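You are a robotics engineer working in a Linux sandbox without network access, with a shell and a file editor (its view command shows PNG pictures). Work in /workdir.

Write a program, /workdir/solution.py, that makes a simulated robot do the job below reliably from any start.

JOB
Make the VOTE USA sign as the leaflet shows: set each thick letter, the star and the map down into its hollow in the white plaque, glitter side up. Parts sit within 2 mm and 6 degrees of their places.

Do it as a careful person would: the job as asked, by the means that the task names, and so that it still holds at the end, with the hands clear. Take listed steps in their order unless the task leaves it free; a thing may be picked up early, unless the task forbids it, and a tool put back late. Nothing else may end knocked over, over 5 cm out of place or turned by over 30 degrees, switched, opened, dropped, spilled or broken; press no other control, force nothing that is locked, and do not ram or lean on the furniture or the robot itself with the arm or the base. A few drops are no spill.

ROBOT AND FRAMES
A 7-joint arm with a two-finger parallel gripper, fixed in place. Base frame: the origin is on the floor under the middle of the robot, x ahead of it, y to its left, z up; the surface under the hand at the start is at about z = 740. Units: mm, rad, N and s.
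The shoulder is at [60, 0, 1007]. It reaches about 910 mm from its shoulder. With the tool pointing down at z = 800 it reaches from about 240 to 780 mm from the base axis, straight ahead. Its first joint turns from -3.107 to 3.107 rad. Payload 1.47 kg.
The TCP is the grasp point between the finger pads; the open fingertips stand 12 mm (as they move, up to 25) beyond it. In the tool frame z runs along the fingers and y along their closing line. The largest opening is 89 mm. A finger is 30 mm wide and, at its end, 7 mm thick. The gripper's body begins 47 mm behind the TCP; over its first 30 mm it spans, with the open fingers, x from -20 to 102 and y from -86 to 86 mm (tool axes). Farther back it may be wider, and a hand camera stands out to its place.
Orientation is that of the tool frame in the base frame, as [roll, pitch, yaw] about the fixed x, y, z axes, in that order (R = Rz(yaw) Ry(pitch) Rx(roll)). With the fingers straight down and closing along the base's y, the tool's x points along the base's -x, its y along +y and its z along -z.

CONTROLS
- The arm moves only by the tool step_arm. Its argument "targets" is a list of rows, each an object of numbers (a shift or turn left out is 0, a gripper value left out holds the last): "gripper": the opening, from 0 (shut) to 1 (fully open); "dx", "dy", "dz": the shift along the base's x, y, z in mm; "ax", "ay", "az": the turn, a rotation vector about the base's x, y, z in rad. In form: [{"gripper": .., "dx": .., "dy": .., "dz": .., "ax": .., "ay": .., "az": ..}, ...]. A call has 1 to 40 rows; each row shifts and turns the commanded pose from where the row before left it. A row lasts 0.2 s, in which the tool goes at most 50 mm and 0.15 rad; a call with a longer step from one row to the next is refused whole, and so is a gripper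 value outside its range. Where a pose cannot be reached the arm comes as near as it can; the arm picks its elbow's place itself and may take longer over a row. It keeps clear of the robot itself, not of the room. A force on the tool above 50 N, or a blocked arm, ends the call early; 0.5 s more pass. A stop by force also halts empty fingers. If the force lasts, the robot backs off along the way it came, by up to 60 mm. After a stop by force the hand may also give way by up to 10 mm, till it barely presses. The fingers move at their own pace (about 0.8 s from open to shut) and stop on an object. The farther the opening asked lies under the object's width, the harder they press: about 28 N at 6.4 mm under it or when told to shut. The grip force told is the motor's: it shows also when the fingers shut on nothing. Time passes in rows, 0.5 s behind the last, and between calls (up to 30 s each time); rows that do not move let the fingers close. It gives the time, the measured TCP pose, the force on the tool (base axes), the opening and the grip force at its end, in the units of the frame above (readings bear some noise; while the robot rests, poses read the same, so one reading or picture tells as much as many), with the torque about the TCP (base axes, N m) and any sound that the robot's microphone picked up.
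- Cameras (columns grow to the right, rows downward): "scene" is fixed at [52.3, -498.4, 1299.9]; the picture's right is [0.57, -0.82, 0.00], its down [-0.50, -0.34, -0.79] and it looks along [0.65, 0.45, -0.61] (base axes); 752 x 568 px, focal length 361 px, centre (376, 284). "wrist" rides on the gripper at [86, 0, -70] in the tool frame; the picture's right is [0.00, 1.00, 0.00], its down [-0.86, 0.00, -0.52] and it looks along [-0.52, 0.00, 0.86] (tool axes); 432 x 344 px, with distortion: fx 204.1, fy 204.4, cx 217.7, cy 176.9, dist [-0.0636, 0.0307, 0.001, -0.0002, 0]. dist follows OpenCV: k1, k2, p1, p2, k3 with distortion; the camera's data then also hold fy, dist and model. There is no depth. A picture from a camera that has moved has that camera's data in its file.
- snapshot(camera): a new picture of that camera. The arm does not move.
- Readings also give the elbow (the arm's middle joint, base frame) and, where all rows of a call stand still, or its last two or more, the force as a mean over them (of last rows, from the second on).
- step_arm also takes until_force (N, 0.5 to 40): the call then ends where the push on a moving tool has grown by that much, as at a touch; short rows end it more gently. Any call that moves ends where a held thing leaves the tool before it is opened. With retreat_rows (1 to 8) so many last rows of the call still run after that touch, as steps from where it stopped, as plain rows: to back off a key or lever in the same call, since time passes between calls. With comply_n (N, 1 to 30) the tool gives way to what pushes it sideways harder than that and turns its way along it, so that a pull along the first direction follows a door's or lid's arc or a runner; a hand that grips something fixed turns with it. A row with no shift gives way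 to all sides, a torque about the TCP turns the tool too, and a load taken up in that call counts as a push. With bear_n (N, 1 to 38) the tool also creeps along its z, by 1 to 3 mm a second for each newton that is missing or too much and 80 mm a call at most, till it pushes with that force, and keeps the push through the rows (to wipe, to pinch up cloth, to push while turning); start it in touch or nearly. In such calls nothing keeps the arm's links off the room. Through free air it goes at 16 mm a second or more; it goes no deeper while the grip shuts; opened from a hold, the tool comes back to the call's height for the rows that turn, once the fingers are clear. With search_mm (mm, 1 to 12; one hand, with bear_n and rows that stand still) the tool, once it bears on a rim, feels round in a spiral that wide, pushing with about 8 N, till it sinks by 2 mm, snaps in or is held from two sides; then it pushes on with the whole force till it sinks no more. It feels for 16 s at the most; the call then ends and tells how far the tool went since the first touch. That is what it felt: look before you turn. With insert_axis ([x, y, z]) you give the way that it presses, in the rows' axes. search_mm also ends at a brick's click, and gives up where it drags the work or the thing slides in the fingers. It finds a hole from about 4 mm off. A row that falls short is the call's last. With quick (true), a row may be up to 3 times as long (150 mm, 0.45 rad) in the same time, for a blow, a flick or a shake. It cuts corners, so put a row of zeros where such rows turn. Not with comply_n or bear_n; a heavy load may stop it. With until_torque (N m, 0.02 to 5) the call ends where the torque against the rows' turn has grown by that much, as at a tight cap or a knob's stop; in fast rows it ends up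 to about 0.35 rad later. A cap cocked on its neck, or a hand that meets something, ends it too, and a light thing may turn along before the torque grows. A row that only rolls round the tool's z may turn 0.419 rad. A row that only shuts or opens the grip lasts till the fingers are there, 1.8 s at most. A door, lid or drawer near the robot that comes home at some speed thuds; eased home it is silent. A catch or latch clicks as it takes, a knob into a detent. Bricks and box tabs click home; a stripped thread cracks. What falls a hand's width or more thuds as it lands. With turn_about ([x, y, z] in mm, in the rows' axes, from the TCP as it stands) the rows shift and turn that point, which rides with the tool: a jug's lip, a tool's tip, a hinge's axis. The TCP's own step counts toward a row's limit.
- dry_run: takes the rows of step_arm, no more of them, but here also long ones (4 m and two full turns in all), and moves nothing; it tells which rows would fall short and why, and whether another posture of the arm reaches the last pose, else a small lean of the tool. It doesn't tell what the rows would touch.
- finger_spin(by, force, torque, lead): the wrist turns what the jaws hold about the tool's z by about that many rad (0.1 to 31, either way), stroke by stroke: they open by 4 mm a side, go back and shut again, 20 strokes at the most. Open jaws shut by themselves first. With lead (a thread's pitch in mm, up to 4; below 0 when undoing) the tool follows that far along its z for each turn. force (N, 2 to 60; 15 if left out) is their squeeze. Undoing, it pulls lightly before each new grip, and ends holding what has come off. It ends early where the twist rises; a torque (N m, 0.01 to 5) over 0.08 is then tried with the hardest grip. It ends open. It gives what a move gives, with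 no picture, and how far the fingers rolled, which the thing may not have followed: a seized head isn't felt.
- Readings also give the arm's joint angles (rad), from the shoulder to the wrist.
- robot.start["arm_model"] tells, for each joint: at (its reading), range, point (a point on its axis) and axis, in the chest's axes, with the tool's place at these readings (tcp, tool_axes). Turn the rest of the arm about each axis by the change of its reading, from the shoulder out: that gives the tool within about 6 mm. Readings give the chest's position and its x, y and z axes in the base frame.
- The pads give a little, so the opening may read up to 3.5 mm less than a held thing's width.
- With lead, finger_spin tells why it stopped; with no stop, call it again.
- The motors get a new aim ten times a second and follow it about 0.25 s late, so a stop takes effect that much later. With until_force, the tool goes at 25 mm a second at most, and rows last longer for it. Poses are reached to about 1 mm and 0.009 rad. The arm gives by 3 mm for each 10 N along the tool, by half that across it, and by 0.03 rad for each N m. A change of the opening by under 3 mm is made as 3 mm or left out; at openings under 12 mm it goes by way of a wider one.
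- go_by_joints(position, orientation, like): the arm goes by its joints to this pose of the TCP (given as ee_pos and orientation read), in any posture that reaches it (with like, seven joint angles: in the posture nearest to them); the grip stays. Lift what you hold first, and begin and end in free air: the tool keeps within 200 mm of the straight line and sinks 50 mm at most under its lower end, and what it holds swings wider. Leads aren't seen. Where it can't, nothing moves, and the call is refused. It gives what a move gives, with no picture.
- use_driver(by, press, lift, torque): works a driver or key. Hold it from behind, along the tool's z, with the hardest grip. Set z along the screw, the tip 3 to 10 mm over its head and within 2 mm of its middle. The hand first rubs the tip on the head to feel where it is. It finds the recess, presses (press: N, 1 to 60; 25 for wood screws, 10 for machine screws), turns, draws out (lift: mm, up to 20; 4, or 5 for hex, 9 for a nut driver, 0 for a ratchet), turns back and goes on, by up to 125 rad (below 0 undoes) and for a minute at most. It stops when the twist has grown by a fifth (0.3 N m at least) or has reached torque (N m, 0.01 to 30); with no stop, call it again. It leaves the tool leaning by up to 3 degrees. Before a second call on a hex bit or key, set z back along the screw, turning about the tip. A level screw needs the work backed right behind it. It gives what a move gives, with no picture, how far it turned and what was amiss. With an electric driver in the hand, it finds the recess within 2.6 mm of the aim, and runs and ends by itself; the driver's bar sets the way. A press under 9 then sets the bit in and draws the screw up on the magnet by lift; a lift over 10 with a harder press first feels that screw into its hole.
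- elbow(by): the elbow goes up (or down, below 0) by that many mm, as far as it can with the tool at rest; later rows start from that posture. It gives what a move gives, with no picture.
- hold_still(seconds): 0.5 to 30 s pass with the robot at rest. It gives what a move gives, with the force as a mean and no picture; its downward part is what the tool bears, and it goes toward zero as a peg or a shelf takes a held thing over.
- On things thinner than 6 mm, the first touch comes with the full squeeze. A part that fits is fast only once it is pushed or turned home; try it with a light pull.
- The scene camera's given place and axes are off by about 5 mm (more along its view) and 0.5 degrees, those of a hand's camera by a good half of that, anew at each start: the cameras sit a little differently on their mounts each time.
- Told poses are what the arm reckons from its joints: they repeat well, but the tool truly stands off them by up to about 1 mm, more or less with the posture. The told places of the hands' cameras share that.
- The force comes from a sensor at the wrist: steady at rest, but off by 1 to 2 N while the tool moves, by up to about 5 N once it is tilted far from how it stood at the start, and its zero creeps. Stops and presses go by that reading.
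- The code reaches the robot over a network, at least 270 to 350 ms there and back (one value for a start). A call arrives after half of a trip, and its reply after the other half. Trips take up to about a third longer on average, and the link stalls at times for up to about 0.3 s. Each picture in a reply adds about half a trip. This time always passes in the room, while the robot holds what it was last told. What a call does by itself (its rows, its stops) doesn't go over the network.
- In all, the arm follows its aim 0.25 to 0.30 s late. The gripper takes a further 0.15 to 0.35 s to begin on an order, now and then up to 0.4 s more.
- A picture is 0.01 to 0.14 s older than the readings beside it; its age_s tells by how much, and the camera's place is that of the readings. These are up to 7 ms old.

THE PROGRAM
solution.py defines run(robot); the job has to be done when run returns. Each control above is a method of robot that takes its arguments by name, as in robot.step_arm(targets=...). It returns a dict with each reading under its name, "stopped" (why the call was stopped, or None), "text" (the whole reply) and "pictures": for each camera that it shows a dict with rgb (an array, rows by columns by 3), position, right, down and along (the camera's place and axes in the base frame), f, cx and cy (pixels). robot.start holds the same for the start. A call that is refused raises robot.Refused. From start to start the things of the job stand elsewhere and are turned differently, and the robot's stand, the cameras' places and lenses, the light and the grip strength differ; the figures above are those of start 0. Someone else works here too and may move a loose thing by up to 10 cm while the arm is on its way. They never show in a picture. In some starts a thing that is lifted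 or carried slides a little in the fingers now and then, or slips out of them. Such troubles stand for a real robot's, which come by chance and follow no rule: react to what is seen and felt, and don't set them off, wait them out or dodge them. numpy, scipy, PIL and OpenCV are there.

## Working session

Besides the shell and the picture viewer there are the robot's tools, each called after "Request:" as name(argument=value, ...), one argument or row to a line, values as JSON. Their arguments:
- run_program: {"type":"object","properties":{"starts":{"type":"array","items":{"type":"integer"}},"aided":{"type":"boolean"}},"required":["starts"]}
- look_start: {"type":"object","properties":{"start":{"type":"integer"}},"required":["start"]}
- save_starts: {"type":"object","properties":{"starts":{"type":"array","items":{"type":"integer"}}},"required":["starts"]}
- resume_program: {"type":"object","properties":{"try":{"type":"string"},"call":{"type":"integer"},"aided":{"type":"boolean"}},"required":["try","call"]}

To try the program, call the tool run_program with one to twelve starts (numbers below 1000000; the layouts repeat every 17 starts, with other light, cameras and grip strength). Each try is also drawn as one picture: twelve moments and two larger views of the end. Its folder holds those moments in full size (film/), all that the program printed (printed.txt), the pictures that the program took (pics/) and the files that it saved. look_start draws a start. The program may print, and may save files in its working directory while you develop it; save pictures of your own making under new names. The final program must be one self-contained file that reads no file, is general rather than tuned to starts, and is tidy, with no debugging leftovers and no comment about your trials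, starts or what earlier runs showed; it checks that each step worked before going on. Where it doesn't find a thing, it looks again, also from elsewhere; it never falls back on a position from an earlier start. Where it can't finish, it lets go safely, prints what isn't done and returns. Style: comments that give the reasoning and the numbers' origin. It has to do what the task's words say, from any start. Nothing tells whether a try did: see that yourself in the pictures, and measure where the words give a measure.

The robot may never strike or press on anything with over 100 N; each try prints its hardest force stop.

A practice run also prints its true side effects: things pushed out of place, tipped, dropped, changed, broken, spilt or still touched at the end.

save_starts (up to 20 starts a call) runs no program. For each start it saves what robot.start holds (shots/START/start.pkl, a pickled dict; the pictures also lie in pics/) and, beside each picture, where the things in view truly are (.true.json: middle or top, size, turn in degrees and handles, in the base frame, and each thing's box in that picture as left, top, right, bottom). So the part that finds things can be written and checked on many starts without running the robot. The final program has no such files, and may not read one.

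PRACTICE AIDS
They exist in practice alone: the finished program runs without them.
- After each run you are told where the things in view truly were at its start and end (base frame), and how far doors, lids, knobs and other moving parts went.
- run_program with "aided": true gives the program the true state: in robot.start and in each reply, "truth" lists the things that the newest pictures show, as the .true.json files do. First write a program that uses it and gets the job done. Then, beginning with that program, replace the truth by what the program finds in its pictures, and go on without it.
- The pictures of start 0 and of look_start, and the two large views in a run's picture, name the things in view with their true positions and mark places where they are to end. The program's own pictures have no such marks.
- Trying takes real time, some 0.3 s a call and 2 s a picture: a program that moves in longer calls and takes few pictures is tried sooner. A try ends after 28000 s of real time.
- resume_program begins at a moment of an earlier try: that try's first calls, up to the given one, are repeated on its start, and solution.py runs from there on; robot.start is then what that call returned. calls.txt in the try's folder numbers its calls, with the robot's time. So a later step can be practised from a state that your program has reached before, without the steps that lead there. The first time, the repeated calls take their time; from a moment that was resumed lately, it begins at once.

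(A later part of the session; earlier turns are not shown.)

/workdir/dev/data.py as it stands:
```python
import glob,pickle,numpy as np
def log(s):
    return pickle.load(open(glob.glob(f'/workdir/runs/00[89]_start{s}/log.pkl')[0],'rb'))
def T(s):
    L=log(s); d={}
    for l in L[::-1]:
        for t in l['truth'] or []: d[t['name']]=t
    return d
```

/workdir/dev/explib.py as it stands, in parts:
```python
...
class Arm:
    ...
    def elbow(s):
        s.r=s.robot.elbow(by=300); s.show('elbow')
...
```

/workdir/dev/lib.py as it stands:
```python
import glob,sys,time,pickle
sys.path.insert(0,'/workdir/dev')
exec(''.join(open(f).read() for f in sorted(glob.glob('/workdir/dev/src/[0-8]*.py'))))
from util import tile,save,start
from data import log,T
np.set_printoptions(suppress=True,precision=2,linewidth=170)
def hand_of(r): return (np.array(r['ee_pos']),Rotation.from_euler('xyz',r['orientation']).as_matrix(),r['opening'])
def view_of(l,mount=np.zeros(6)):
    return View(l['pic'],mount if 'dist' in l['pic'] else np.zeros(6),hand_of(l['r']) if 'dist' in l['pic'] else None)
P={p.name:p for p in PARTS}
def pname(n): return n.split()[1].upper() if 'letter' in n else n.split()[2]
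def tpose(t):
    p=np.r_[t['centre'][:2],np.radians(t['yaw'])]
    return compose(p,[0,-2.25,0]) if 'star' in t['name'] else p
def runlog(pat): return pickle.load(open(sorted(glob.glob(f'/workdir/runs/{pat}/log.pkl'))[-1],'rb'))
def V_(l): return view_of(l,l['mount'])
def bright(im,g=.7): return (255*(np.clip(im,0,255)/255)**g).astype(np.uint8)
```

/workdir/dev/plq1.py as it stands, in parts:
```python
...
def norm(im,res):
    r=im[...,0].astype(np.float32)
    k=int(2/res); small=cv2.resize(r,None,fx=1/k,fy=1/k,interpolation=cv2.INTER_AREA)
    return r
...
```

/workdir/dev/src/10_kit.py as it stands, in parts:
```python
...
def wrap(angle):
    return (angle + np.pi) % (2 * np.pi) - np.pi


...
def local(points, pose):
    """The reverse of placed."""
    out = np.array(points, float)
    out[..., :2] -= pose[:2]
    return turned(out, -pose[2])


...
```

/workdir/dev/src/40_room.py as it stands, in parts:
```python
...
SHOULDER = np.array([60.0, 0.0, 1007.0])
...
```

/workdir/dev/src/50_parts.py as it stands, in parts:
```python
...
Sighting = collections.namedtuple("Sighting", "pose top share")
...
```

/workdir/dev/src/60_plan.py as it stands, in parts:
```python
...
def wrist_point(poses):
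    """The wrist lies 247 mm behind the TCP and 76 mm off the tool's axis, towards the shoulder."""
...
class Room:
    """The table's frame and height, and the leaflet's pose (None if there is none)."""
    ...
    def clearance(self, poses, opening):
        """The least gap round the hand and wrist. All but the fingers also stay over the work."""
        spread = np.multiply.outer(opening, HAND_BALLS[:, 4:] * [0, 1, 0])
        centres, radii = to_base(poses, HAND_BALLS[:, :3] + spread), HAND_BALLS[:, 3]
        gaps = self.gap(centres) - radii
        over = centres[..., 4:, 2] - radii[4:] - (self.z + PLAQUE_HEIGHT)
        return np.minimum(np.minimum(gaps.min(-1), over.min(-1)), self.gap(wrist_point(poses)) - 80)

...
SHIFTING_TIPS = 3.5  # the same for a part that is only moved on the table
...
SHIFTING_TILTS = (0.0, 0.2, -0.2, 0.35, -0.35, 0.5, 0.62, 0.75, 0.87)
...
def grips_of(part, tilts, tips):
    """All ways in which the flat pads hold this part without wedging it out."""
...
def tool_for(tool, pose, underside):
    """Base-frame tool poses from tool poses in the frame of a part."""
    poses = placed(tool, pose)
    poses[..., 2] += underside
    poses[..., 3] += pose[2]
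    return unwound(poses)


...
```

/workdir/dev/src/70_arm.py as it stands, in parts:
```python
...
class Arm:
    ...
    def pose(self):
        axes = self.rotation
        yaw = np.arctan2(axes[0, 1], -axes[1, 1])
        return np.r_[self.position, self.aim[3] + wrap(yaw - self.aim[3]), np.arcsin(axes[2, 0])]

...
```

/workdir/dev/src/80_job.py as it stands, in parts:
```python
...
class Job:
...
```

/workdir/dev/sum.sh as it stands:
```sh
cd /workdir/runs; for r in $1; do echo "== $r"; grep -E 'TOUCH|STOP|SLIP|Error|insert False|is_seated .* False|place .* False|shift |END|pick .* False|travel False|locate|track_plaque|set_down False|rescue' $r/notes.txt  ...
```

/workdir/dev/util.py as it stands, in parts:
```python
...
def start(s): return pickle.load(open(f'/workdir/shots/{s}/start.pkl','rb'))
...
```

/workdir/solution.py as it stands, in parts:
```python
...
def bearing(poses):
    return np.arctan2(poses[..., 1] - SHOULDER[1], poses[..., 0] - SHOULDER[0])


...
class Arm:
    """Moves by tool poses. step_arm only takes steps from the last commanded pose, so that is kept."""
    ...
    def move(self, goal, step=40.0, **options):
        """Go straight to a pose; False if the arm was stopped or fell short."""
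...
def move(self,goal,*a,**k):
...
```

Request:
run_program(
  starts=[18,19,20,21,22,23],
  aided=true,
)

```text
start 18: the program ran to its end; ended at 663 s after 375 calls; force stops 0; side effects: none; picture: runs/013_start18/film.png
truly, at the start (base frame, mm): sign plaque middle [480.0, 309.0, 749.0], turned -47.0 degrees; thick v letter middle [547.0, 81.0, 748.0], turned 54.0 degrees; thick o letter middle [657.0, -28.0, 748.0], turned -129.0 degrees; thick t letter middle [872.0, 191.0, 748.0], turned 52.0 degrees; thick e letter middle [411.0, 125.0, 748.0], turned 26.0 degrees; thick u letter middle [646.0, -104.0, 748.0], turned 44.0 degrees; thick s letter middle [731.0, 15.0, 748.0], turned -61.0 degrees; thick a letter middle [482.0, 138.0, 748.0], turned 146.0 degrees; thick red star middle [796.0, 140.0, 748.0], turned 85.0 degrees; thick glitter map inlay middle [650.0, 150.0, 748.0], turned -25.0 degrees; thumb nut middle [176.0, 446.0, 746.0], turned -45.0 degrees; clamp frame middle [223.0, 562.0, 757.0], turned -43.0 degrees; frame rest middle [223.0, 562.0, 746.0], turned -45.0 degrees; thumb nut middle [121.0, 473.0, 746.0], turned -45.0 degrees
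truly, at the end (base frame, mm): sign plaque middle [480.0, 309.0, 749.0], turned -47.0 degrees; thick v letter middle [437.0, 402.0, 760.0], turned -47.0 degrees; thick o letter middle [471.0, 365.0, 760.0], turned -56.0 degrees; thick t letter middle [872.0, 191.0, 748.0], turned 52.0 degrees; thick e letter middle [534.0, 299.0, 760.0], turned -47.0 degrees; thick u letter middle [391.0, 357.0, 760.0], turned -46.0 degrees; thick s letter middle [420.0, 326.0, 760.0], turned -46.0 degrees; thick a letter middle [454.0, 291.0, 760.0], turned -47.0 degrees; thick red star middle [569.0, 262.0, 760.0], turned -46.0 degrees; thick glitter map inlay middle [509.0, 232.0, 760.0], turned -47.0 degrees; sign leaflet middle [672.0, 382.0, 873.0], turned -45.0 degrees; thumb nut middle [176.0, 446.0, 746.0], turned -45.0 degrees; clamp frame middle [223.0, 562.0, 757.0], turned -43.0 degrees; frame rest middle [223.0, 562.0, 746.0], turned -45.0 degrees

start 19: the program ran to its end; ended at 301 s after 151 calls; force stops 0; side effects: sg t is still touched; picture: runs/013_start19/film.png
truly, at the start (base frame, mm): sign plaque middle [338.0, 474.0, 749.0], turned 117.0 degrees; thick v letter middle [818.0, 245.0, 748.0], turned -177.0 degrees; thick o letter middle [582.0, 44.0, 748.0], turned -161.0 degrees; thick t letter middle [747.0, 132.0, 748.0], turned -59.0 degrees; thick e letter middle [678.0, 100.0, 748.0], turned -44.0 degrees; thick u letter middle [466.0, 143.0, 748.0], turned 19.0 degrees; thick s letter middle [534.0, 288.0, 748.0], turned -17.0 degrees; thick a letter middle [396.0, 269.0, 748.0], turned 25.0 degrees; thick red star middle [660.0, 195.0, 748.0], turned 165.0 degrees; thick glitter map inlay middle [586.0, 146.0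, 748.0], turned -46.0 degrees
truly, at the end (base frame, mm): sign plaque middle [338.0, 474.0, 749.0], turned 117.0 degrees; thick v letter middle [354.0, 373.0, 760.0], turned 117.0 degrees; thick o letter middle [330.0, 418.0, 760.0], turned 46.0 degrees; thick t letter middle [746.0, 131.0, 789.0], turned -60.0 degrees; thick e letter middle [678.0, 100.0, 748.0], turned -44.0 degrees; thick u letter middle [466.0, 143.0, 748.0], turned 19.0 degrees; thick s letter middle [534.0, 288.0, 748.0], turned -17.0 degrees; thick a letter middle [396.0, 269.0, 748.0], turned 25.0 degrees; thick red star middle [619.0, 257.0, 748.0], turned 88.0 degrees; thick glitter map inlay middle [586.0, 146.0, 748.0], turned -46.0 degrees; sign leaflet middle [629.0, 500.0, 873.0], turned -45.0 degrees
Traceback (most recent call last):
  File "solution.py", line 1464, in run
    try: _run(robot)
         ~~~~^^^^^^^
  File "solution.py", line 1406, in run
    Job(robot).run()
    ~~~~~~~~~~~~~~^^
  File "solution.py", line 1402, in run
    self.place(part)
    ~~~~~~~~~~^^^^^^
  File "solution.py", line 1445, in g
    r=f(self,*a,**k)
  File "solution.py", line 1388, in place
    if not self.attempt(part):
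           ~~~~~~~~~~~~^^^^^^
  File "solution.py", line 1374, in attempt
    self.put_away([lay])
    ~~~~~~~~~~~~~^^^^^^^
  File "solution.py", line 1361, in put_away
    raise GiveUp("a part could not be set down")
<run_path>.GiveUp: a part could not be set down

start 20: the program ran to its end; ended at 581 s after 318 calls; force stops 0; side effects: none; picture: runs/013_start20/film.png
truly, at the start (base frame, mm): sign plaque middle [327.0, 485.0, 749.0], turned -49.0 degrees; thick v letter middle [679.0, 193.0, 748.0], turned -15.0 degrees; thick o letter middle [506.0, 266.0, 748.0], turned -40.0 degrees; thick t letter middle [260.0, 381.0, 748.0], turned -168.0 degrees; thick e letter middle [552.0, 123.0, 748.0], turned 128.0 degrees; thick u letter middle [549.0, 326.0, 748.0], turned 12.0 degrees; thick s letter middle [459.0, 350.0, 748.0], turned 9.0 degrees; thick a letter middle [416.0, 256.0, 748.0], turned 3.0 degrees; thick glitter map inlay middle [572.0, 214.0, 748.0], turned -53.0 degrees
truly, at the end (base frame, mm): sign plaque middle [327.0, 484.0, 749.0], turned -49.0 degrees; thick v letter middle [287.0, 579.0, 760.0], turned -49.0 degrees; thick o letter middle [321.0, 541.0, 760.0], turned -59.0 degrees; thick t letter middle [352.0, 504.0, 760.0], turned -50.0 degrees; thick e letter middle [380.0, 472.0, 760.0], turned -49.0 degrees; thick u letter middle [240.0, 536.0, 760.0], turned -49.0 degrees; thick s letter middle [268.0, 503.0, 760.0], turned 131.0 degrees; thick a letter middle [300.0, 466.0, 760.0], turned -49.0 degrees; thick glitter map inlay middle [352.0, 406.0, 760.0], turned -50.0 degrees; sign leaflet middle [604.0, 518.0, 873.0], turned -47.0 degrees; clamp frame middle [117.0, 739.0, 757.0],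 turned -43.0 degrees; frame rest middle [117.0, 739.0, 746.0], turned -45.0 degrees

start 21: the program ran to its end; ended at 718 s after 410 calls; force stops 0; side effects: none; picture: runs/013_start21/film.png
truly, at the start (base frame, mm): sign plaque middle [294.0, 409.0, 749.0], turned -45.0 degrees; thick v letter middle [652.0, 171.0, 748.0], turned -132.0 degrees; thick o letter middle [364.0, 129.0, 748.0], turned -69.0 degrees; thick t letter middle [404.0, 227.0, 748.0], turned 68.0 degrees; thick e letter middle [503.0, 67.0, 748.0], turned -146.0 degrees; thick u letter middle [537.0, 233.0, 748.0], turned -34.0 degrees; thick s letter middle [169.0, 339.0, 748.0], turned -62.0 degrees; thick a letter middle [282.0, 230.0, 748.0], turned -19.0 degrees; thick red star middle [727.0, 290.0, 748.0], turned 73.0 degrees; thick glitter map inlay middle [497.0, 162.0, 748.0], turned -40.0 degrees; sign leaflet middle [432.0, 531.0, 873.0], turned -46.0 degrees
truly, at the end (base frame, mm): sign plaque middle [294.0, 409.0, 749.0], turned -45.0 degrees; thick v letter middle [248.0, 501.0, 760.0], turned -45.0 degrees; thick o letter middle [284.0, 465.0, 760.0], turned 157.0 degrees; thick t letter middle [319.0, 430.0, 760.0], turned -45.0 degrees; thick e letter middle [348.0, 401.0, 760.0], turned -45.0 degrees; thick u letter middle [204.0, 454.0, 760.0], turned -45.0 degrees; thick s letter middle [234.0, 424.0, 760.0], turned -45.0 degrees; thick a letter middle [269.0, 390.0, 760.0], turned -44.0 degrees; thick red star middle [385.0, 365.0, 760.0], turned -45.0 degrees; thick glitter map inlay middle [326.0, 333.0, 760.0], turned -45.0 degrees; sign leaflet middle [432.0, 531.0, 873.0], turned -46.0 degrees; thumb nut middle [-1.0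, 552.0, 746.0], turned -45.0 degrees; clamp frame middle [46.0, 668.0, 757.0], turned -43.0 degrees; frame rest middle [46.0, 668.0, 746.0], turned -45.0 degrees

start 22: the program ran to its end; ended at 1076 s after 625 calls; force stops 3, the hardest at 65 N; side effects: none; picture: runs/013_start22/film.png
truly, at the start (base frame, mm): sign plaque middle [178.0, 378.0, 749.0], turned -53.0 degrees; thick v letter middle [553.0, 123.0, 748.0], turned -68.0 degrees; thick o letter middle [470.0, 169.0, 748.0], turned -128.0 degrees; thick t letter middle [659.0, 260.0, 748.0], turned -70.0 degrees; thick u letter middle [386.0, 326.0, 748.0], turned 37.0 degrees; thick s letter middle [641.0, 176.0, 748.0], turned -139.0 degrees; thick a letter middle [431.0, 284.0, 748.0], turned -132.0 degrees; thick red star middle [443.0, 82.0, 748.0], turned -117.0 degrees; thick glitter map inlay middle [386.0, 199.0, 748.0], turned -40.0 degrees; sign leaflet middle [446.0, 509.0, 873.0], turned -44.0 degrees; thumb nut middle [-1.0, 552.0, 746.0], turned -45.0 degrees; clamp frame middle [46.0, 668.0, 757.0], turned -43.0 degrees; frame rest middle [46.0, 668.0, 746.0], turned -45.0 degrees; thumb nut middle [-56.0, 579.0, 746.0], turned -45.0 degrees
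truly, at the end (base frame, mm): sign plaque middle [178.0, 378.0, 749.0], turned -53.0 degrees; thick v letter middle [145.0, 476.0, 760.0], turned -53.0 degrees; thick o letter middle [175.0, 435.0, 760.0], turned -151.0 degrees; thick t letter middle [205.0, 395.0, 760.0], turned -53.0 degrees; thick e letter middle [231.0, 363.0, 760.0], turned -52.0 degrees; thick u letter middle [94.0, 435.0, 760.0], turned -53.0 degrees; thick s letter middle [121.0, 401.0, 760.0], turned -54.0 degrees; thick a letter middle [151.0, 362.0, 760.0], turned -53.0 degrees; thick red star middle [258.0, 321.0, 760.0], turned 91.0 degrees; thick glitter map inlay middle [199.0, 298.0, 760.0], turned -53.0 degrees; sign leaflet middle [446.0, 509.0, 873.0], turned -44.0 degrees; thumb nut middle [-1.0, 552.0, 746.0], turned -45.0 degrees; thumb nut middle [-56.0, 579.0, 746.0], turned -45.0 degrees; clamp frame middle [46.0, 668.0, 757.0], turned -43.0 degrees; frame rest middle [46.0, 668.0, 746.0], turned -45.0 degrees; thumb nut middle [-83.0, 634.0, 746.0], turned -45.0 degrees

start 23: the program ran to its end; ended at 837 s after 467 calls; force stops 0; side effects: none; picture: runs/013_start23/film.png
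truly, at the start (base frame, mm): sign plaque middle [413.0, 354.0, 749.0], turned 37.0 degrees; thick v letter middle [534.0, 233.0, 748.0], turned -107.0 degrees; thick o letter middle [728.0, 18.0, 748.0], turned -73.0 degrees; thick t letter middle [615.0, 166.0, 748.0], turned -148.0 degrees; thick e letter middle [589.0, 87.0, 748.0], turned 10.0 degrees; thick u letter middle [596.0, 272.0, 748.0], turned 161.0 degrees; thick s letter middle [839.0, 165.0, 748.0], turned 125.0 degrees; thick a letter middle [464.0, 153.0, 748.0], turned 164.0 degrees; thick red star middle [769.0, 143.0, 748.0], turned -50.0 degrees; thick glitter map inlay middle [686.0, 127.0, 748.0], turned -56.0 degrees
truly, at the end (base frame, mm): sign plaque middle [413.0, 354.0, 749.0], turned 37.0 degrees; thick v letter middle [316.0, 321.0, 760.0], turned 37.0 degrees; thick o letter middle [357.0, 352.0, 760.0], turned -156.0 degrees; thick t letter middle [396.0, 381.0, 760.0], turned 37.0 degrees; thick e letter middle [429.0, 406.0, 760.0], turned 37.0 degrees; thick u letter middle [357.0, 271.0, 760.0], turned 37.0 degrees; thick s letter middle [391.0, 297.0, 760.0], turned -143.0 degrees; thick a letter middle [429.0, 326.0, 760.0], turned 37.0 degrees; thick red star middle [473.0, 437.0, 760.0], turned -35.0 degrees; thick glitter map inlay middle [493.0, 374.0, 760.0], turned 36.0 degrees; sign leaflet middle [708.0, 418.0, 873.0], turned -45.0 degrees; thumb nut middle [212.0, 481.0, 746.0], turned -45.0 degrees; clamp frame middle [258.0, 597.0, 757.0], turned -43.0 degrees; frame rest middle [258.0, 597.0, 746.0], turned -45.0 degrees; thumb nut middle [156.0, 508.0, 746.0], turned -45.0 degrees
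```

```bash
cd /workdir; sh dev/sum.sh '013_*'
```

```text
== 013_start18
V(0.08 0.24 z0 n5) O(0.41 0.45 z0 n3) [shift T False] [place T False] E(0.35 0.61 z6 n9) E(0.55 0.26 z0 n1) U(0.41 0.08 z6 n4) U(0.27 -1.12 z7 n4) U(0.18 0.54 z6 n3) U(0.81 -0.38 z6 n3) U(-0.68 0.72 z6 n2) U(1.14 0.30 z6 n1) U(0.13 -0.08 z6 n3) U(1.22 -1.10 z6 n3) U(-0.53 1.09 z6 n4) U(1.58 -0.13 z0 n2) S(-0.38 -0.91 z0 n9) A(0.24 0.14 z-0 n3) [shift star True] star(0.14 0.26 z-0 n9) map(-0.62 0.65 z-0 n5) 
     662 END VOEUSAstarmap 757.73 cpu 26.17
== 013_start19

     122 STOP settle/pick/shift [ 0.43 -7.32 -1.12 -0.    0.  ] [0.0, 0.3, 0.0] 50.0  reach
[shift V True] V(0.05 0.30 z0 n5) O(-0.32 -0.18 z0 n5) 
     271 STOP lift_to/pick/attempt [-0.91  4.05 13.29  0.01 -0.  ] [1.1, -0.6, 0.4] 49.6 stopped in row 3: the arm was blocked (forearm on something outside); the commanded 

     279 STOP settle/pick/attempt [-6.67 18.13  0.2   0.03  0.  ] [-2.2, 2.5, 0.1] 49.6 stopped in row 2: the arm was blocked (forearm on something outside); the commanded p

     288 STOP lift_to/pick/attempt [ -1.1    0.   -34.23  -0.    -0.  ] [0.4, 0.2, -0.2] 40.1 stopped in row 3: the arm was blocked; the commanded pose is now the measured o

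     294 STOP travel/insert/attempt [ 4.73 -2.62 -1.53  0.03  0.  ] [0.1, 0.2, -0.1] 40.1  reach
[travel False ] [insert False ] 
     301 STOP travel/set_down/put_away [-1.07 -0.06  2.17 -0.02 -0.  ] [-0.1, 0.4, -0.4] 40.1 stopped in row 28: the arm was blocked; the commanded pose is now the measured 
[travel False ] [set_down False ] 
     301 END VO 757.93 cpu 23.19
== 013_start20
V(0.05 -0.29 z0 n10) O(0.08 0.43 z0 n3) T(-0.33 0.74 z0 n4) E(-0.16 0.21 z0 n9) U(0.21 0.04 z6 n4) U(-0.21 0.08 z5 n1) U(-0.97 -0.12 z1 n2) S(0.30 -0.58 z-0 n4) A(-0.29 0.33 z0 n8) [shift star False] [place star False] map(0.26 -0.46 z0 n4) 
     580 END VOTEUSAmap 757.53 cpu 26.23
== 013_start21
[shift V True] V(-0.42 0.13 z6 n5) V(0.47 0.35 z6 n1) V(-0.94 -0.03 z1 n2) O(0.48 0.05 z0 n4) T(-0.00 0.24 z0 n4) E(0.34 -0.31 z6 n4) E(-0.61 -0.32 z6 n4) E(1.38 0.44 z5 n3) E(0.06 -0.88 z6 n2) E(0.53 0.31 z6 n2) E(0.79 -0.71 z6 n3) E(-0.37 0.60 z6 n1) E(-1.07 -1.13 z6 n4) E(1.34 0.43 z-0 n3) U(0.40 0.65 z-0 n7) S(-0.45 -0.19 z0 n7) A(0.03 -0.06 z5 n4) A(0.63 -0.57 z1 n3) star(0.36 -0.96 z6 n4) star(-0.26 -0.30 z1 n3) map(0.14 -0.17 z0 n8) 
     718 END VOTEUSAstarmap 757.93 cpu 27.43
== 013_start22
V(-0.01 0.37 z0 n5) O(-0.21 -0.09 z5 n2) O(0.59 -0.19 z6 n2) O(-0.79 0.30 z6 n2) O(0.38 0.47 z6 n6) O(-0.04 -0.57 z5 n1) O(-0.44 0.40 z6 n6) O(0.07 -0.37 z5 n3) O(1.04 0.70 z6 n1) O(-1.61 -0.58 z2 n5) T(-0.25 0.29 z0 n2) 
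     336 STOP travel/pick/attempt [-5.86 -1.56  2.07  0.34  0.09] [-3.8, -2.3, 2.0] 83.6 stopped in row 19: the force on the tool passed its limit at 65 N (the readings are 
[travel False ] [pick E False] 
     347 STOP travel/pick/attempt [-6.87  1.   -0.93  0.16  0.03] [-4.9, -3.5, 0.6] 77.3 stopped in row 20: the force on the tool passed its limit at 60 N (the readings are 
[travel False ] [pick E False] E(-0.04 -0.63 z8 n6) [insert False ] 
     433 SLIP E lift_to/pick/attempt [675.4  344.5  809.5   -1.06  -0.2 ] 0.0 stopped in row 4: the held thing left the tool; the commanded pose is now the measured one
[shift E True] E(-0.19 0.05 z-0 n8) U(0.28 0.12 z2 n7) S(0.19 -0.23 z6 n6) S(-0.33 -0.38 z6 n2) S(1.11 0.35 z7 n4) S(0.12 -0.16 z6 n5) S(0.16 0.27 z6 n2) S(0.88 -0.27 z7 n2) S(-0.37 0.17 z7 n4) S(-0.53 -1.04 z7 n4) S(0.49 1.55 z7 n2) S(0.50 -0.77 z7 n1) S(-0.44 0.72 z7 n2) S(1.39 -0.17 z7 n4) S(-0.73 -0.05 z6 n4) [insert False ] S(-0.51 0.08 z5 n6) S(-0.68 -0.48 z6 n2) S(0.87 0.57 z6 n2) S(-0.15 -0.98 z6 n4) S(-0.19 0.85 z6 n2) S(0.83 -0.79 z6 n2) S(-0.24 0.68 z0 n3) A(-0.16 0.16 z5 n9) A(-0.59 0.12 z5 n7) A(0.88 -0.34 z6 n2) A(-0.52 0.26 z5 n1) A(0.48 0.76 z5 n2) A(0.46 -0.52 z6 n8) A(-0.41 0.32 z-0 n4) 
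     968 SLIP star travel/insert/attempt [383.5  160.1  809.5    2.32   0.01] 1.5 stopped in row 5: the held thing left the tool; the commanded pose is now the measured one
star(0.28 -0.26 z0 n4) map(-0.21 0.10 z-0 n1) 
    1076 END VOTEUSAstarmap 757.93 cpu 28.2
== 013_start23
V(0.21 0.24 z0 n6) O(0.04 0.18 z0 n9) T(0.62 -0.36 z-0 n3) E(0.38 0.52 z0 n5) U(0.19 0.26 z-0 n7) [shift S True] S(0.46 0.37 z-0 n7) A(-0.10 0.13 z0 n6) star(0.32 0.34 z0 n6) 
     593 STOP lift_to/feel/is_seated [ 0.41  4.45  7.9  -0.    0.  ] [0.1, 0.2, 0.1] 0.0  reach

     625 SLIP map travel/insert/attempt [623.   204.7  810.9   -0.87   0.01] 17.2 stopped in row 6: the held thing left the tool; the commanded pose is now the measured one
map(0.00 -0.03 z10 n4) [insert False ] [track_plaque False ] [insert False ] 
     750 SLIP map lift_to/pick/attempt [667.6  155.5  810.5   -0.66  -0.  ] 28.4 stopped in row 4: the held thing left the tool; the commanded pose is now the measured one
map(0.01 0.18 z5 n6) map(1.22 0.29 z6 n8) map(-0.33 -0.19 z6 n2) map(0.46 0.85 z0 n2) 
     837 END VOTEUSAstarmap 758.43 cpu 27.25
```

```bash
cd /workdir; python3 - <<'E'
import pickle,numpy as np
np.set_printoptions(suppress=True,precision=2,linewidth=200)
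for run,rng in (('013_start19',range(0,100)),):
    L=pickle.load(open(f'runs/{run}/log.pkl','rb'))
    print(L[-1]['room'])
    for i,l in enumerate(L):
        if i>12: print(i,l['tag'][:22],np.array(l['r']['ee_pos']).round(),np.array(l['r']['joint angles']),np.array(l['r']['elbow']).round())
E
sed -n '/^  25[0-9]/,$p' runs/013_start19/notes.txt | cut -c1-200 | head -20
```

```text
(array([624.84, -60.59,  -0.79]), np.float64(739.9330901930099), array([564.04, 431.21,  -0.79]))
13 refine_camera/learn_pl [340. 472. 849.] [ 1.85  0.61 -0.95  1.84  0.59  1.   -0.39] [  48.  198. 1229.]
14 refine_camera/learn_pl [312. 526. 850.] [ 1.64  0.59 -0.62  1.7   0.39  0.99 -1.75] [  77.  200. 1227.]
15 refine_camera/learn_pl [366. 418. 849.] [ 1.62  0.4  -0.74  2.    0.35  0.87 -1.75] [  87.  152. 1261.]
16 look_down/search/run [562.  47. 908.] [ 1.44  0.18 -1.38  2.25  0.38  0.64 -0.46] [ 119.   57. 1293.]
17 look_down/search/run [662. 146. 908.] [ 1.03  0.6  -0.96  1.75  0.67  0.86 -0.44] [ 195.  141. 1232.]
18 look_down/search/run [768. 228. 908.] [ 0.63  0.99 -0.7   0.94  0.7   1.15 -0.49] [ 296.  130. 1134.]
19 look_down/search/run [542. 244. 908.] [ 1.51  0.3  -1.09  2.11  0.45  0.68 -0.38] [ 113.  106. 1280.]
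20 look_down/search/run [442. 146. 909.] [ 1.32 -0.47 -0.97  2.56 -0.56  0.68  0.24] [  75. -115. 1281.]
21 look_down/locate/attem [762. 210. 808.] [ 2.98 -1.09 -2.38  1.14 -0.74  0.92  0.07] [ 339.   -9. 1109.]
22 look_down/locate/shift [762. 210. 808.] [ 2.98 -1.09 -2.38  1.15 -0.75  0.92  0.08] [ 339.   -9. 1110.]
23 pick/shift/attempt [808. 240. 809.] [ 3.06 -1.54 -1.58  0.77 -1.76  1.3   0.67] [ 356.   29. 1014.]
24 pick/shift/attempt [808. 241. 771.] [ 3.06 -1.62 -1.55  0.76 -1.83  1.27  0.67] [356.  29. 993.]
25 look_down/locate/attem [407. 273. 809.] [ 2.28 -1.54 -1.49  2.44 -1.67  1.43  0.8 ] [ 291. -188. 1019.]
26 pick/attempt/place [454. 320. 810.] [ 2.65 -1.48 -1.5   1.97 -1.46  1.6   0.8 ] [ 342.  -90. 1038.]
27 pick/attempt/place [454. 319. 771.] [ 2.65 -1.52 -1.57  1.98 -1.52  1.55  0.8 ] [ 343.  -92. 1021.]
28 insert/attempt/place [355. 374. 810.] [ 2.79 -1.39 -1.53  2.09 -1.4   1.52  2.83] [ 348.  -51. 1061.]
29 insert/attempt/place [354. 374. 793.] [ 2.79 -1.4  -1.57  2.1  -1.43  1.49  2.84] [ 349.  -51. 1056.]
30 look_down/locate/attem [549. 102. 810.] [ 2.23 -1.29 -1.57  2.07 -1.54  1.58  2.19] [ 274. -191. 1086.]
31 pick/attempt/place [582.  46. 810.] [ 2.1  -1.45 -1.52  1.9  -1.45  1.58 -0.7 ] [ 253. -224. 1044.]
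32 pick/attempt/place [583.  44. 771.] [ 2.1  -1.49 -1.6   1.91 -1.5   1.52 -0.7 ] [ 254. -225. 1030.]
33 insert/attempt/place [330. 420. 810.] [ 2.94 -1.23 -1.63  2.02 -1.29  1.37  2.88] [ 342.   -4. 1101.]
34 insert/attempt/place [330. 420. 792.] [ 2.95 -1.25 -1.67  2.02 -1.32  1.35  2.88] [ 344.   -2. 1095.]
35 look_down/locate/attem [714. 190. 809.] [ 2.9  -1.28 -1.88  1.15 -1.41  1.5   1.91] [ 349.  -19. 1076.]
36 pick/attempt/place [745. 136. 809.] [ 2.86 -1.42 -1.72  0.87 -1.35  1.55 -1.54] [ 354.  -30. 1044.]
37 pick/attempt/place [745. 137. 772.] [ 2.86 -1.47 -1.75  0.88 -1.38  1.5  -1.53] [ 355.  -31. 1028.]
  255    feel 10.1
  255    is_seated O True
  255    place O True
  259 #35 look_down/locate/attempt [713.9  189.7  809.2   -1.05   0.25]
  259    recognise (1, 'T0.95 E0.36 U0.59 S0.36 A0.45 star0.26 map0.21')
  259    setting_grip T (array([747.01, 132.05, 771.31,   2.11,   0.  ]), np.float64(40.0), np.float64(0.0))
  269 #36 pick/attempt/place [745.   135.7  808.8    2.12  -0.  ]
  269    fit pick T [ -4.26   0.13 179.17] -1.86 0.88
  271 STOP lift_to/pick/attempt [-0.91  4.05 13.29  0.01 -0.  ] [1.1, -0.6, 0.4] 49.6 stopped in row 3: the arm was blocked (forearm on something outside); the commanded pose is now the measured one 
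  279 STOP settle/pick/attempt [-6.67 18.13  0.2   0.03  0.  ] [-2.2, 2.5, 0.1] 49.6 stopped in row 2: the arm was blocked (forearm on something outside); the commanded pose is now the measured one 
  284 #37 pick/attempt/place [745.4  137.   771.5    2.12  -0.  ]
  284    fit pick T [ -5.     1.09 179.19] -1.86 0.9
  288 STOP lift_to/pick/attempt [ -1.1    0.   -34.23  -0.    -0.  ] [0.4, 0.2, -0.2] 40.1 stopped in row 3: the arm was blocked; the commanded pose is now the measured one 
  288    pick T True
  294 STOP travel/insert/attempt [ 4.73 -2.62 -1.53  0.03  0.  ] [0.1, 0.2, -0.1] 40.1  reach
  294    travel False
  294    insert False
  301 STOP travel/set_down/put_away [-1.07 -0.06  2.17 -0.02 -0.  ] [-0.1, 0.4, -0.4] 40.1 stopped in row 28: the arm was blocked; the commanded pose is now the measured one 
  301    travel False
  301    set_down False
```

View /workdir/runs/013_start19/film.png

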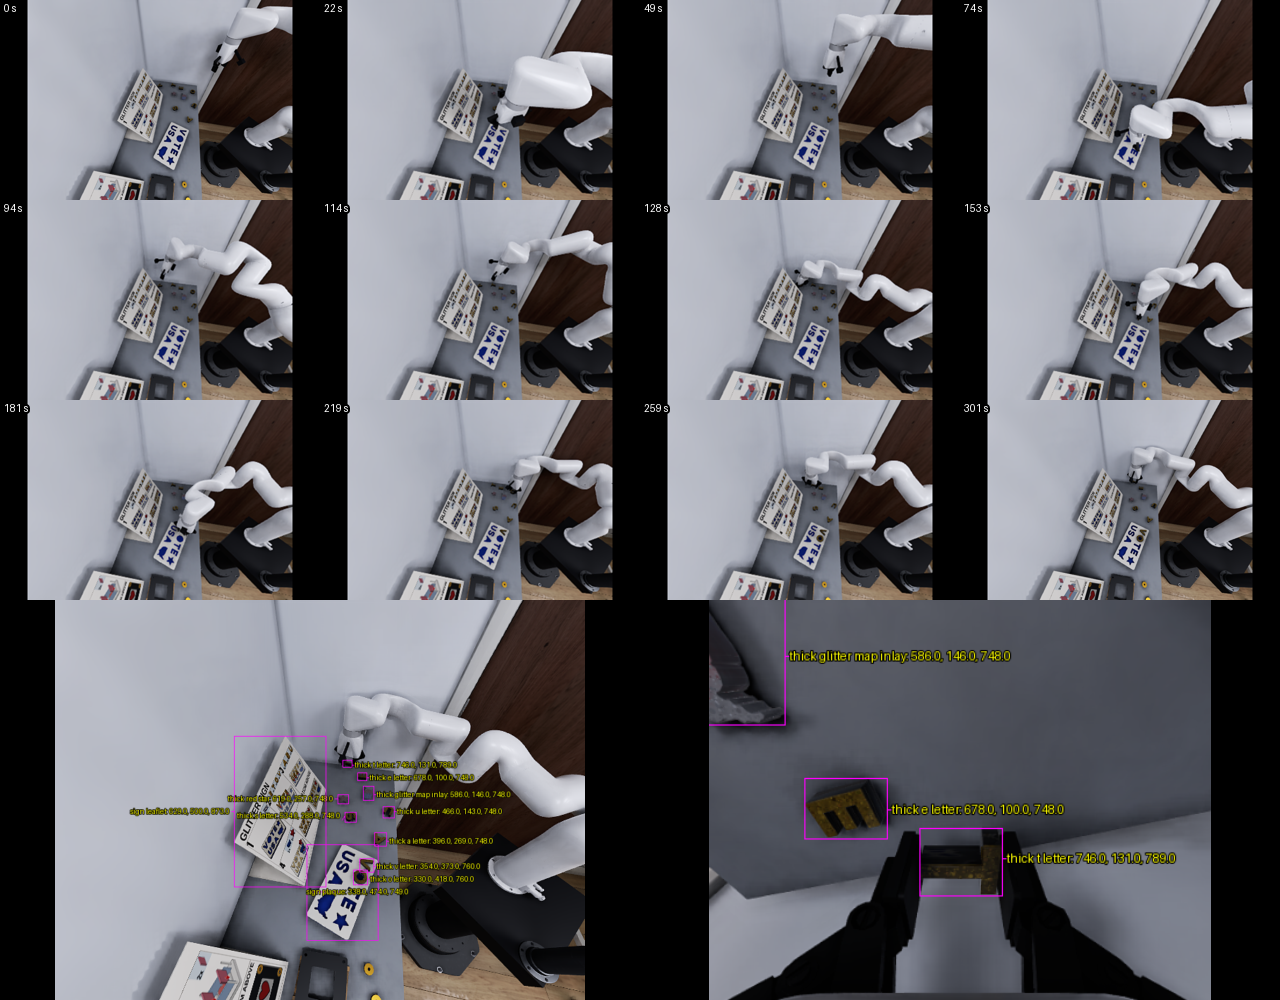

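```bash
cd /workdir/dev; cat > t13.py <<'E'
from lib import *
def swivel(r):
    pos,R,_=hand_of(r); axis=R[:,2]; w=pos-247*axis-SHOULDER; w/=np.linalg.norm(w)
    e=np.array(r['elbow'])-SHOULDER; side=np.cross([0,0,1],w); side/=np.linalg.norm(side); up=np.cross(w,side)
    return np.degrees(np.arctan2(e@side,e@up))
if __name__=='__main__':
  for run in sys.argv[1:]:
    L=runlog(run); print(run,' '.join('%d/%.0f'%(swivel(l['r']),10*l['r']['joint angles'][2]) for l in L[::2]))
E
python3 t13.py 013_start18 013_start19 013_start20 013_start22 013_start23 011_start29; python3 - <<'E'
import pickle,numpy as np
s=pickle.load(open('/workdir/shots/0/start.pkl','rb')); 
for j in s['arm_model']['joints']: print(j)
E
grep -B6 -A3 'passed its limit' ../runs/013_start22/notes.txt | cut -c1-190 | head -14
```

```text
013_start18 0/0 0/-2 0/-2 0/-1 -1/-2 5/-4 22/-8 7/-3 8/-8 26/-5 -12/-7 16/-7 31/-9 32/-10 45/-10 29/-8 15/-1 0/2 -3/1 1/-1 -23/6 -12/6 -8/3 -28/5 -20/8 -14/9 -7/4 -25/5 -42/7 -28/20 -33/13 -28/8 -31/8 -21/8
013_start19 -41/-11 17/-12 38/-15 37/-15 8/-9 16/-10 45/-11 20/-6 11/-14 38/-7 -23/-10 -43/-24 -99/-16 -86/-15 -81/-15 -75/-16 -85/-16 -71/-17 -78/-17
013_start20 -49/-10 5/-5 6/-6 9/-8 3/-4 3/-7 35/-11 13/-6 -9/-8 24/-5 -16/-6 16/-5 -4/1 -5/1 10/-4 13/-4 7/-5 0/-0 25/-6 5/-2 19/-6 24/-7 13/-3 16/-5 10/-4 -2/1 0/0 2/-2 2/-1 2/-2 -21/7 -19/8
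013_start22 0/0 5/2 12/4 26/7 4/4 0/-0 1/2 0/-0 -4/-1 0/0 0/-1 -1/1 -9/4 1/-1 -3/3 -3/2 9/-2 0/1 -13/3 -13/3 7/-1 -3/4 5/-1 -13/4 -14/3 -18/4 11/-2 -6/-5 0/-2 5/-3 10/-5 6/-5 11/-3 1/3 0/3 5/-2 1/5 0/1 0/-0 0/3 0/-3 0/-3 1/-3 4/-3 1/-2 0/3 0/0 4/4
013_start23 -39/-10 -2/-10 -1/-9 -1/-7 1/-5 16/-6 33/-10 13/-5 20/-10 37/-7 -17/-11 42/-11 7/-10 28/-7 21/-4 14/-7 38/-9 8/-4 16/-5 31/-8 24/-7 12/-3 3/-7 30/-5 26/-3 7/-8 31/-8 12/-7 -34/-18 -31/-21 -43/-22 -47/-23 -51/-20 -84/-16 -75/-16 -75/-16 -76/-15 -83/-16 -84/-15 -77/-16 -82/-17 -82/-16 -81/-16 -73/-16 -73/-16 -81/-16 -81/-16
011_start29 -46/-10 -10/-4 -2/-1 4/2 -22/-5 -18/-10 -1/-8 -2/-10 -13/-12 31/-8 -32/-8 -38/-17 -50/-18 -36/-15 -28/-18 6/-7 -9/-10 16/-10 6/-8 28/-8 55/-11 45/-14 40/-13 43/-10 42/-14 52/-14 13/-21 -18/-22 -33/-23 -17/-21 -11/-22 -25/-23 20/-18 12/-10 8/-3 0/1 8/-4 17/-5 0/-1 0/-1 8/-5 16/-5 0/-1 0/-1 7/-5 12/-5 13/-4 0/-1 4/-1 6/-1 0/-1 23/-8 25/-8 9/-6 -7/-4 -5/-4 -27/-17 -27/-17 -7/-3 -4/-4 -22/-17
  324    feel 10.2
  324    is_seated T True
  324    place T True
  330 #36 look_down/locate/attempt [662.9  280.   809.7    1.31   0.25]
  330    recognise (1, 'E0.90 U0.44 S0.43 A0.34 star0.29 map0.38')
  330    setting_grip E (array([678.76, 346.06, 774.7 ,  -1.05,  -0.2 ]), np.float64(27.800000000000004), np.float64(0.0))
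  336 STOP travel/pick/attempt [-5.86 -1.56  2.07  0.34  0.09] [-3.8, -2.3, 2.0] 83.6 stopped in row 19: the force on the tool passed its limit at 65 N (the readings are from after the stop)
  336    travel False
  336    pick E False
  341 #37 look_down/locate/attempt [661.2  277.1  809.5    1.3    0.25]
  341    recognise (1, 'E0.88 U0.41 S0.46 A0.31 star0.27 map0.41')
  341    setting_grip E (array([678.87, 346.2 , 774.7 ,  -1.06,  -0.2 ]), np.float64(27.800000000000004), np.float64(0.0))
  347 STOP travel/pick/attempt [-6.87  1.   -0.93  0.16  0.03] [-4.9, -3.5, 0.6] 77.3 stopped in row 20: the force on the tool passed its limit at 60 N (the readings are from after the stop)
  347    travel FalseTraceback (most recent call last):
  File "<stdin>", line 3, in <module>
KeyError: 'joints'
```

```bash
cd /workdir/dev; cat src/[0-7]*.py > ../solution.py; cat >> ../solution.py <<'E'

np.set_printoptions(suppress=True, precision=2, linewidth=200)
def swivel(r):
    pos,R=np.array(r['ee_pos']),Rotation.from_euler('xyz',r['orientation']).as_matrix(); axis=R[:,2]; w=pos-247*axis-SHOULDER; w/=np.linalg.norm(w)
    e=np.array(r['elbow'])-SHOULDER; side=np.cross([0,0,1],w); side/=np.linalg.norm(side); up=np.cross(w,side)
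    return np.degrees(np.arctan2(e@side,e@up))
def run(robot):
    arm=Arm(robot); o=open('notes.txt','w')
    def rec(tag):
        r=arm.reading; print(tag,'%.1f'%r['time'],arm.pose-arm.aim,'sw %.0f'%swivel(r),np.array(r['joint angles']),r['stopped'] or '',file=o,flush=True)
    def up():
        arm.reading=robot.elbow(by=300); rec('   elbow'); 
    rec('start'); print(robot.start['arm_model'],file=o); up(); print(arm.reading['text'][:600],file=o)
    for g in [(330,440,1043,-1.3,0),(330,440,1043,3.3,0),(340,470,850,2.5,0),(560,100,860,2,0),(442,146,860,0,0),(700,230,860,0,.25),(350,300,830,-1.5,0),(400,150,830,2.5,0)]:
        arm.move(g); rec('move'); up()
    arm.move((350,300,860,0,0)); rec('move')
    b=float(bearing(arm.aim)); j=arm.reading['joint angles']
    arm.reading=robot.go_by_joints(position=arm.reading['ee_pos'],orientation=arm.reading['orientation'],like=[b,j[1],0,j[3],0,j[5],b]); rec('joints')
    for g in [(700,230,860,0,.25),(350,300,830,-1.5,0),(400,150,830,2.5,0)]:
        arm.move(g); rec('move')
E
```

```text
(no output)
```

Request:
run_program(
  starts=[19],
  aided=true,
)

```text
start 19: the program ran to its end; ended at 71 s after 22 calls; force stops 0; side effects: none; picture: runs/014_start19/film.png
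truly, at the start (base frame, mm): sign plaque middle [338.0, 474.0, 749.0], turned 117.0 degrees; thick v letter middle [818.0, 245.0, 748.0], turned -177.0 degrees; thick o letter middle [582.0, 44.0, 748.0], turned -161.0 degrees; thick t letter middle [747.0, 132.0, 748.0], turned -59.0 degrees; thick e letter middle [678.0, 100.0, 748.0], turned -44.0 degrees; thick u letter middle [466.0, 143.0, 748.0], turned 19.0 degrees; thick s letter middle [534.0, 288.0, 748.0], turned -17.0 degrees; thick a letter middle [396.0, 269.0, 748.0], turned 25.0 degrees; thick red star middle [660.0, 195.0, 748.0], turned 165.0 degrees; thick glitter map inlay middle [586.0, 146.0, 748.0], turned -46.0 degrees
truly, at the end (base frame, mm): sign plaque middle [338.0, 474.0, 749.0], turned 117.0 degrees; thick v letter middle [818.0, 245.0, 748.0], turned -177.0 degrees; thick o letter middle [582.0, 44.0, 748.0], turned -161.0 degrees; thick t letter middle [747.0, 132.0, 748.0], turned -59.0 degrees; thick e letter middle [678.0, 100.0, 748.0], turned -44.0 degrees; thick u letter middle [466.0, 143.0, 748.0], turned 19.0 degrees; thick s letter middle [534.0, 288.0, 748.0], turned -17.0 degrees; thick a letter middle [396.0, 269.0, 748.0], turned 25.0 degrees; thick red star middle [660.0, 195.0, 748.0], turned 165.0 degrees; thick glitter map inlay middle [586.0, 146.0, 748.0], turned -46.0 degrees; sign leaflet middle [629.0, 499.0, 873.0], turned -45.0 degrees
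```

```bash
cd /workdir; cut -c1-900 runs/014*/notes.txt | grep -v '^[a-z_ ]*: '
```

```text
start 0.0 [0. 0. 0. 0. 0.] sw -42 [ 1.51 -0.66 -1.1   1.97 -0.58  1.52 -2.59] 
{'at': [1.51163, -0.66008, -1.09519, 1.96699, -0.57666, 1.5242, -2.59269], 'range': [[-3.05433, 3.05433], [-2.02458, 2.05949], [-3.05433, 3.05433], [-0.05236, 3.15905], [-3.05433, 3.05433], [-1.65806, 3.10669], [-3.05433, 3.05433]], 'point': [[60.0, 0.0, 0.0], [60.0, 0.0, 0.0], [49.4, -179.3, 231.5], [97.1, -163.2, 246.2], [413.6, -19.3, 295.4], [413.6, -19.3, 295.4], [478.5, 20.4, 198.4]], 'axis': [[0.0, 0.0, 1.0], [-0.9983, 0.0591, 0.0], [-0.0363, -0.6121, 0.7899], [-0.4155, 0.7281, 0.5451], [0.8525, 0.5208, -0.0458], [-0.5213, 0.8534, 0.0006], [0.0004, 0.0009, -1.0]], 'slides': [False, False, False, False, False, False, False], 'tcp': [478.6, 20.5, 48.6], 'tool_axes': [[-1.0, 0.0005, -0.0004], [0.0005, 1.0, 0.0009], [0.0004, 0.0009, -1.0]]}
   elbow 1.5 [-0.2 -0.3 -0.8 -0.   0. ] sw -14 [ 0.9  -0.29 -0.74  2.   -0.2   1.36 -2.92] 
out of reach, approached as far as the arm can: row 1
move 9.6 [ 1.6  1.  -1.6 -0.  -0. ] sw -2 [ 0.84  0.13  0.19  1.67 -0.03  1.34  2.34] 
   elbow 10.8 [ 1.7  0.8 -1.4  0.   0. ] sw -2 [ 0.84  0.13  0.19  1.67 -0.03  1.34  2.34] 
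move 19.1 [ 1.6  0.8 -1.8  0.   0. ] sw -3 [ 0.68  0.14  0.37  1.67 -0.05  1.34 -2.24] 
   elbow 20.2 [ 1.4  0.8 -1.8 -0.   0. ] sw -3 [ 0.68  0.14  0.37  1.67 -0.05  1.34 -2.24] 
move 22.7 [ 1.8  0.5 -1.9 -0.   0. ] sw -7 [ 0.78  0.41  0.28  1.87 -0.14  0.88 -1.37] 
   elbow 23.9 [ 1.7  0.5 -1.9 -0.   0. ] sw -7 [ 0.78  0.41  0.28  1.87 -0.14  0.88 -1.38] 
move 27.3 [ 1.3  0.3 -1.8  0.  -0. ] sw 0 [ 0.21  0.27 -0.01  2.03  0.    0.84 -1.8 ] 
   elbow 28.5 [ 1.1  0.7 -1.8  0.  -0. ] sw 0 [ 0.21  0.27 -0.01  2.04  0.    0.84 -1.8 ] 
move 32.8 [ 0.5  1.9 -1.4  0.  -0. ] sw -0 [ 0.4  -0.03 -0.04  2.42  0.    0.76  0.37] 
   elbow 34.0 [ 0.8  1.6 -1.4  0.  -0. ] sw -0 [ 0.4  -0.03 -0.04  2.42  0.    0.76  0.36] 
move 36.4 [ 0.6  1.4 -2.3 -0.   0. ] sw 4 [ 0.46  0.67 -0.12  1.49 -0.03  0.75  0.39] 
   elbow 37.6 [ 0.7  1.4 -1.8 -0.   0. ] sw 4 [ 0.46  0.67 -0.12  1.5  -0.03  0.75  0.39] 
move 41.1 [ 0.4  1.2 -1.2  0.   0. ] sw 1 [ 1.03  0.06 -0.23  2.41  0.01  0.67  2.29] 
   elbow 42.3 [ 0.9  1.2 -1.1  0.   0. ] sw 1 [ 1.03  0.06 -0.23  2.41  0.01  0.67  2.29] 
move 49.6 [ 0.5  2.3 -1.5  0.   0. ] sw -2 [ 0.8  -0.08 -0.38  2.58 -0.04  0.64 -2.05] 
   elbow 50.8 [ 0.4  2.5 -1.5  0.   0. ] sw -2 [ 0.8  -0.08 -0.38  2.57 -0.04  0.64 -2.05] 
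move 55.9 [ 0.3  2.1 -1.2 -0.  -0. ] sw -0 [ 0.84 -0.01 -0.04  2.39  0.01  0.76  0.8 ] 
joints 57.0 [ 0.4  2.  -1.3  0.  -0. ] sw -0 [ 0.84 -0.01 -0.04  2.39  0.01  0.76  0.8 ] 
move 60.1 [ 1.   1.9 -1.1  0.  -0. ] sw 5 [ 0.48  0.67 -0.15  1.49  0.01  0.75  0.37] 
move 63.5 [ 0.  1. -1. -0.  0.] sw 1 [ 1.07  0.06 -0.27  2.42  0.02  0.66  2.29] 
move 70.8 [-0.2  2.7 -1.   0.   0. ] sw -2 [ 0.84 -0.09 -0.43  2.58 -0.06  0.65 -2.03] 
```

```bash
cd /workdir/dev; cat >> lib.py <<'E'
def job_at(l):
    j=Job.__new__(Job); j.room=Room(*l['room']); j.plaque=l['plaque']; j.top=l['top']; j.hold=None
    j.loose={P[n]:Sighting(*s) for n,s in l['loose'].items()}; j.seated=[P[n] for n in l['seated']]
    return j
E
cat > t14.py <<'E'
from lib import *
for run,name in (('013_start18','T'),('013_start20','star')):
    L=runlog(run); j=job_at(L[-1]); part=P[name]; seen=j.loose[part]
    print(name,seen.pose,local(seen.pose[:2],j.room.table),'leaflet',local(j.room.leaflet[:2],j.room.table),'r',np.linalg.norm(seen.pose[:2]-SHOULDER[:2]),'bearing',np.degrees(bearing(seen.pose)))
    g=grips_of(part,SHIFTING_TILTS,SHIFTING_TIPS); poses=tool_for(g.tool,seen.pose,j.room.z)
    st=np.linalg.norm(wrist_point(poses)-SHOULDER,axis=1); cl=j.room.clearance(poses,g.width+10)
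    print(len(poses),sorted(set(np.degrees(wrap(poses[:,3]-bearing(poses))).round().astype(int))))
    k=np.argsort(np.maximum(st-638,0)+np.maximum(5-cl,0))[:8]
    print(np.c_[np.degrees(poses[k,3]-bearing(poses[k])),poses[k,4],st[k],cl[k],g.width[k],g.firmness[k]])
    print([(n,local(s[0][:2],j.room.table).round()) for n,s in L[20]['loose'].items()])
E
python3 t14.py | sed 's/np.int64//g'; grep -A8 'setting_grip star' ../runs/013_start20/notes.txt | cut -c1-200
```

```text
T [870.94 190.56   0.9 ] [-100.43  401.45] leaflet [-375.07  300.11] r 833.0247743569053 bearing 13.22366082137266
854 [(-172), (-166), (-165), (-160), (-159), (-154), (-153), (-148), (-147), (-142), (-141), (-136), (-130), (-124), (-118), (-117), (-112), (-111), (-70), (-69), (-64), (-63), (-58), (-57), (-52), (-51), (-46), (-45), (-40), (-39), (-34), (8), (14), (15), (20), (21), (27), (33), (38), (39), (44), (45), (50), (51), (56), (57), (62), (63), (68), (69), (110), (111), (116), (117), (122), (123), (128), (129), (134), (135), (140), (141), (146)]
[[ 39.16   0.87 629.16  -1.36  40.     4.27]
 [ 38.98   0.87 631.89  -1.85  40.     7.  ]
 [ 39.12   0.75 637.87  -1.97  40.     4.27]
 [ 38.81   0.87 634.63  -2.34  40.     8.  ]
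 [ 38.63   0.87 637.38  -2.83  40.     7.  ]
 [ 38.94   0.75 640.64  -2.46  40.     7.  ]
 [ 38.46   0.87 640.14  -3.32  40.     4.13]
 [ 33.07   0.87 618.56  -7.59  40.65   1.11]]
[('U', array([-49.,  33.])), ('O', array([-96.,  95.])), ('S', array([-75., 178.])), ('T', array([-101.,  402.])), ('star', array([-116.,  313.])), ('A', array([-336.,   87.])), ('map', array([-227.,  216.])), ('V', array([-251.,   92.]))]
star [786.08 316.18   0.84] [-50.55 380.52] leaflet [-323.89  298.14] r 791.9331686203737 bearing 23.531505399479062
814 [(-173), (-155), (-144), (-143), (-138), (-137), (-136), (-132), (-131), (-119), (-108), (-107), (-106), (-102), (-101), (-100), (-84), (-83), (-72), (-71), (-70), (-66), (-65), (-64), (-60), (-59), (-48), (-47), (-30), (-29), (-23), (-11), (7), (25), (36), (37), (42), (43), (44), (48), (49), (61), (72), (73), (74), (78), (79), (80), (96), (97), (108), (109), (110), (114), (115), (116), (120), (121), (132), (133), (150), (151), (157), (169)]
[[  36.65    0.5   633.46  -13.14   44.53   -5.98]
 [-155.12   -0.35  637.93  -13.15   42.66    8.  ]
 [  24.88    0.35  637.93  -13.15   42.66    8.  ]
 [  36.83    0.5   630.48  -14.21   44.53   -4.98]
 [  37.      0.5   627.51  -15.28   44.53   -3.98]
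 [ 168.92   -0.35  631.93  -15.52   42.66    8.  ]
 [ -11.08    0.35  631.93  -15.52   42.66    8.  ]
 [-142.76   -0.35  645.1    -9.23   44.53   -4.98]]
[('E', array([-79.,  77.])), ('V', array([-38., 216.])), ('star', array([-51., 381.])), ('U', array([-225.,  218.])), ('S', array([-305.,  171.])), ('O', array([-213.,  145.])), ('A', array([-269.,   74.])), ('map', array([-129.,  156.]))]
  527    setting_grip star None
  529 #58 look_down/locate/shift [696.1  246.6  809.1    0.27   0.69]
  529    recognise (1, 'star0.82 map0.28')
  529    shifting_grip star None
  529    shift star False
  529    place star False
  532 #59 look_down/locate/attempt [506.7  199.8  808.7    0.26   0.24]
  532    recognise (0, 'star0.30 map0.85')
  532    setting_grip map (array([569.93, 213.2 , 770.85,   1.79,   0.  ]), np.float64(40.57948160361513), np.float64(0.0))
```

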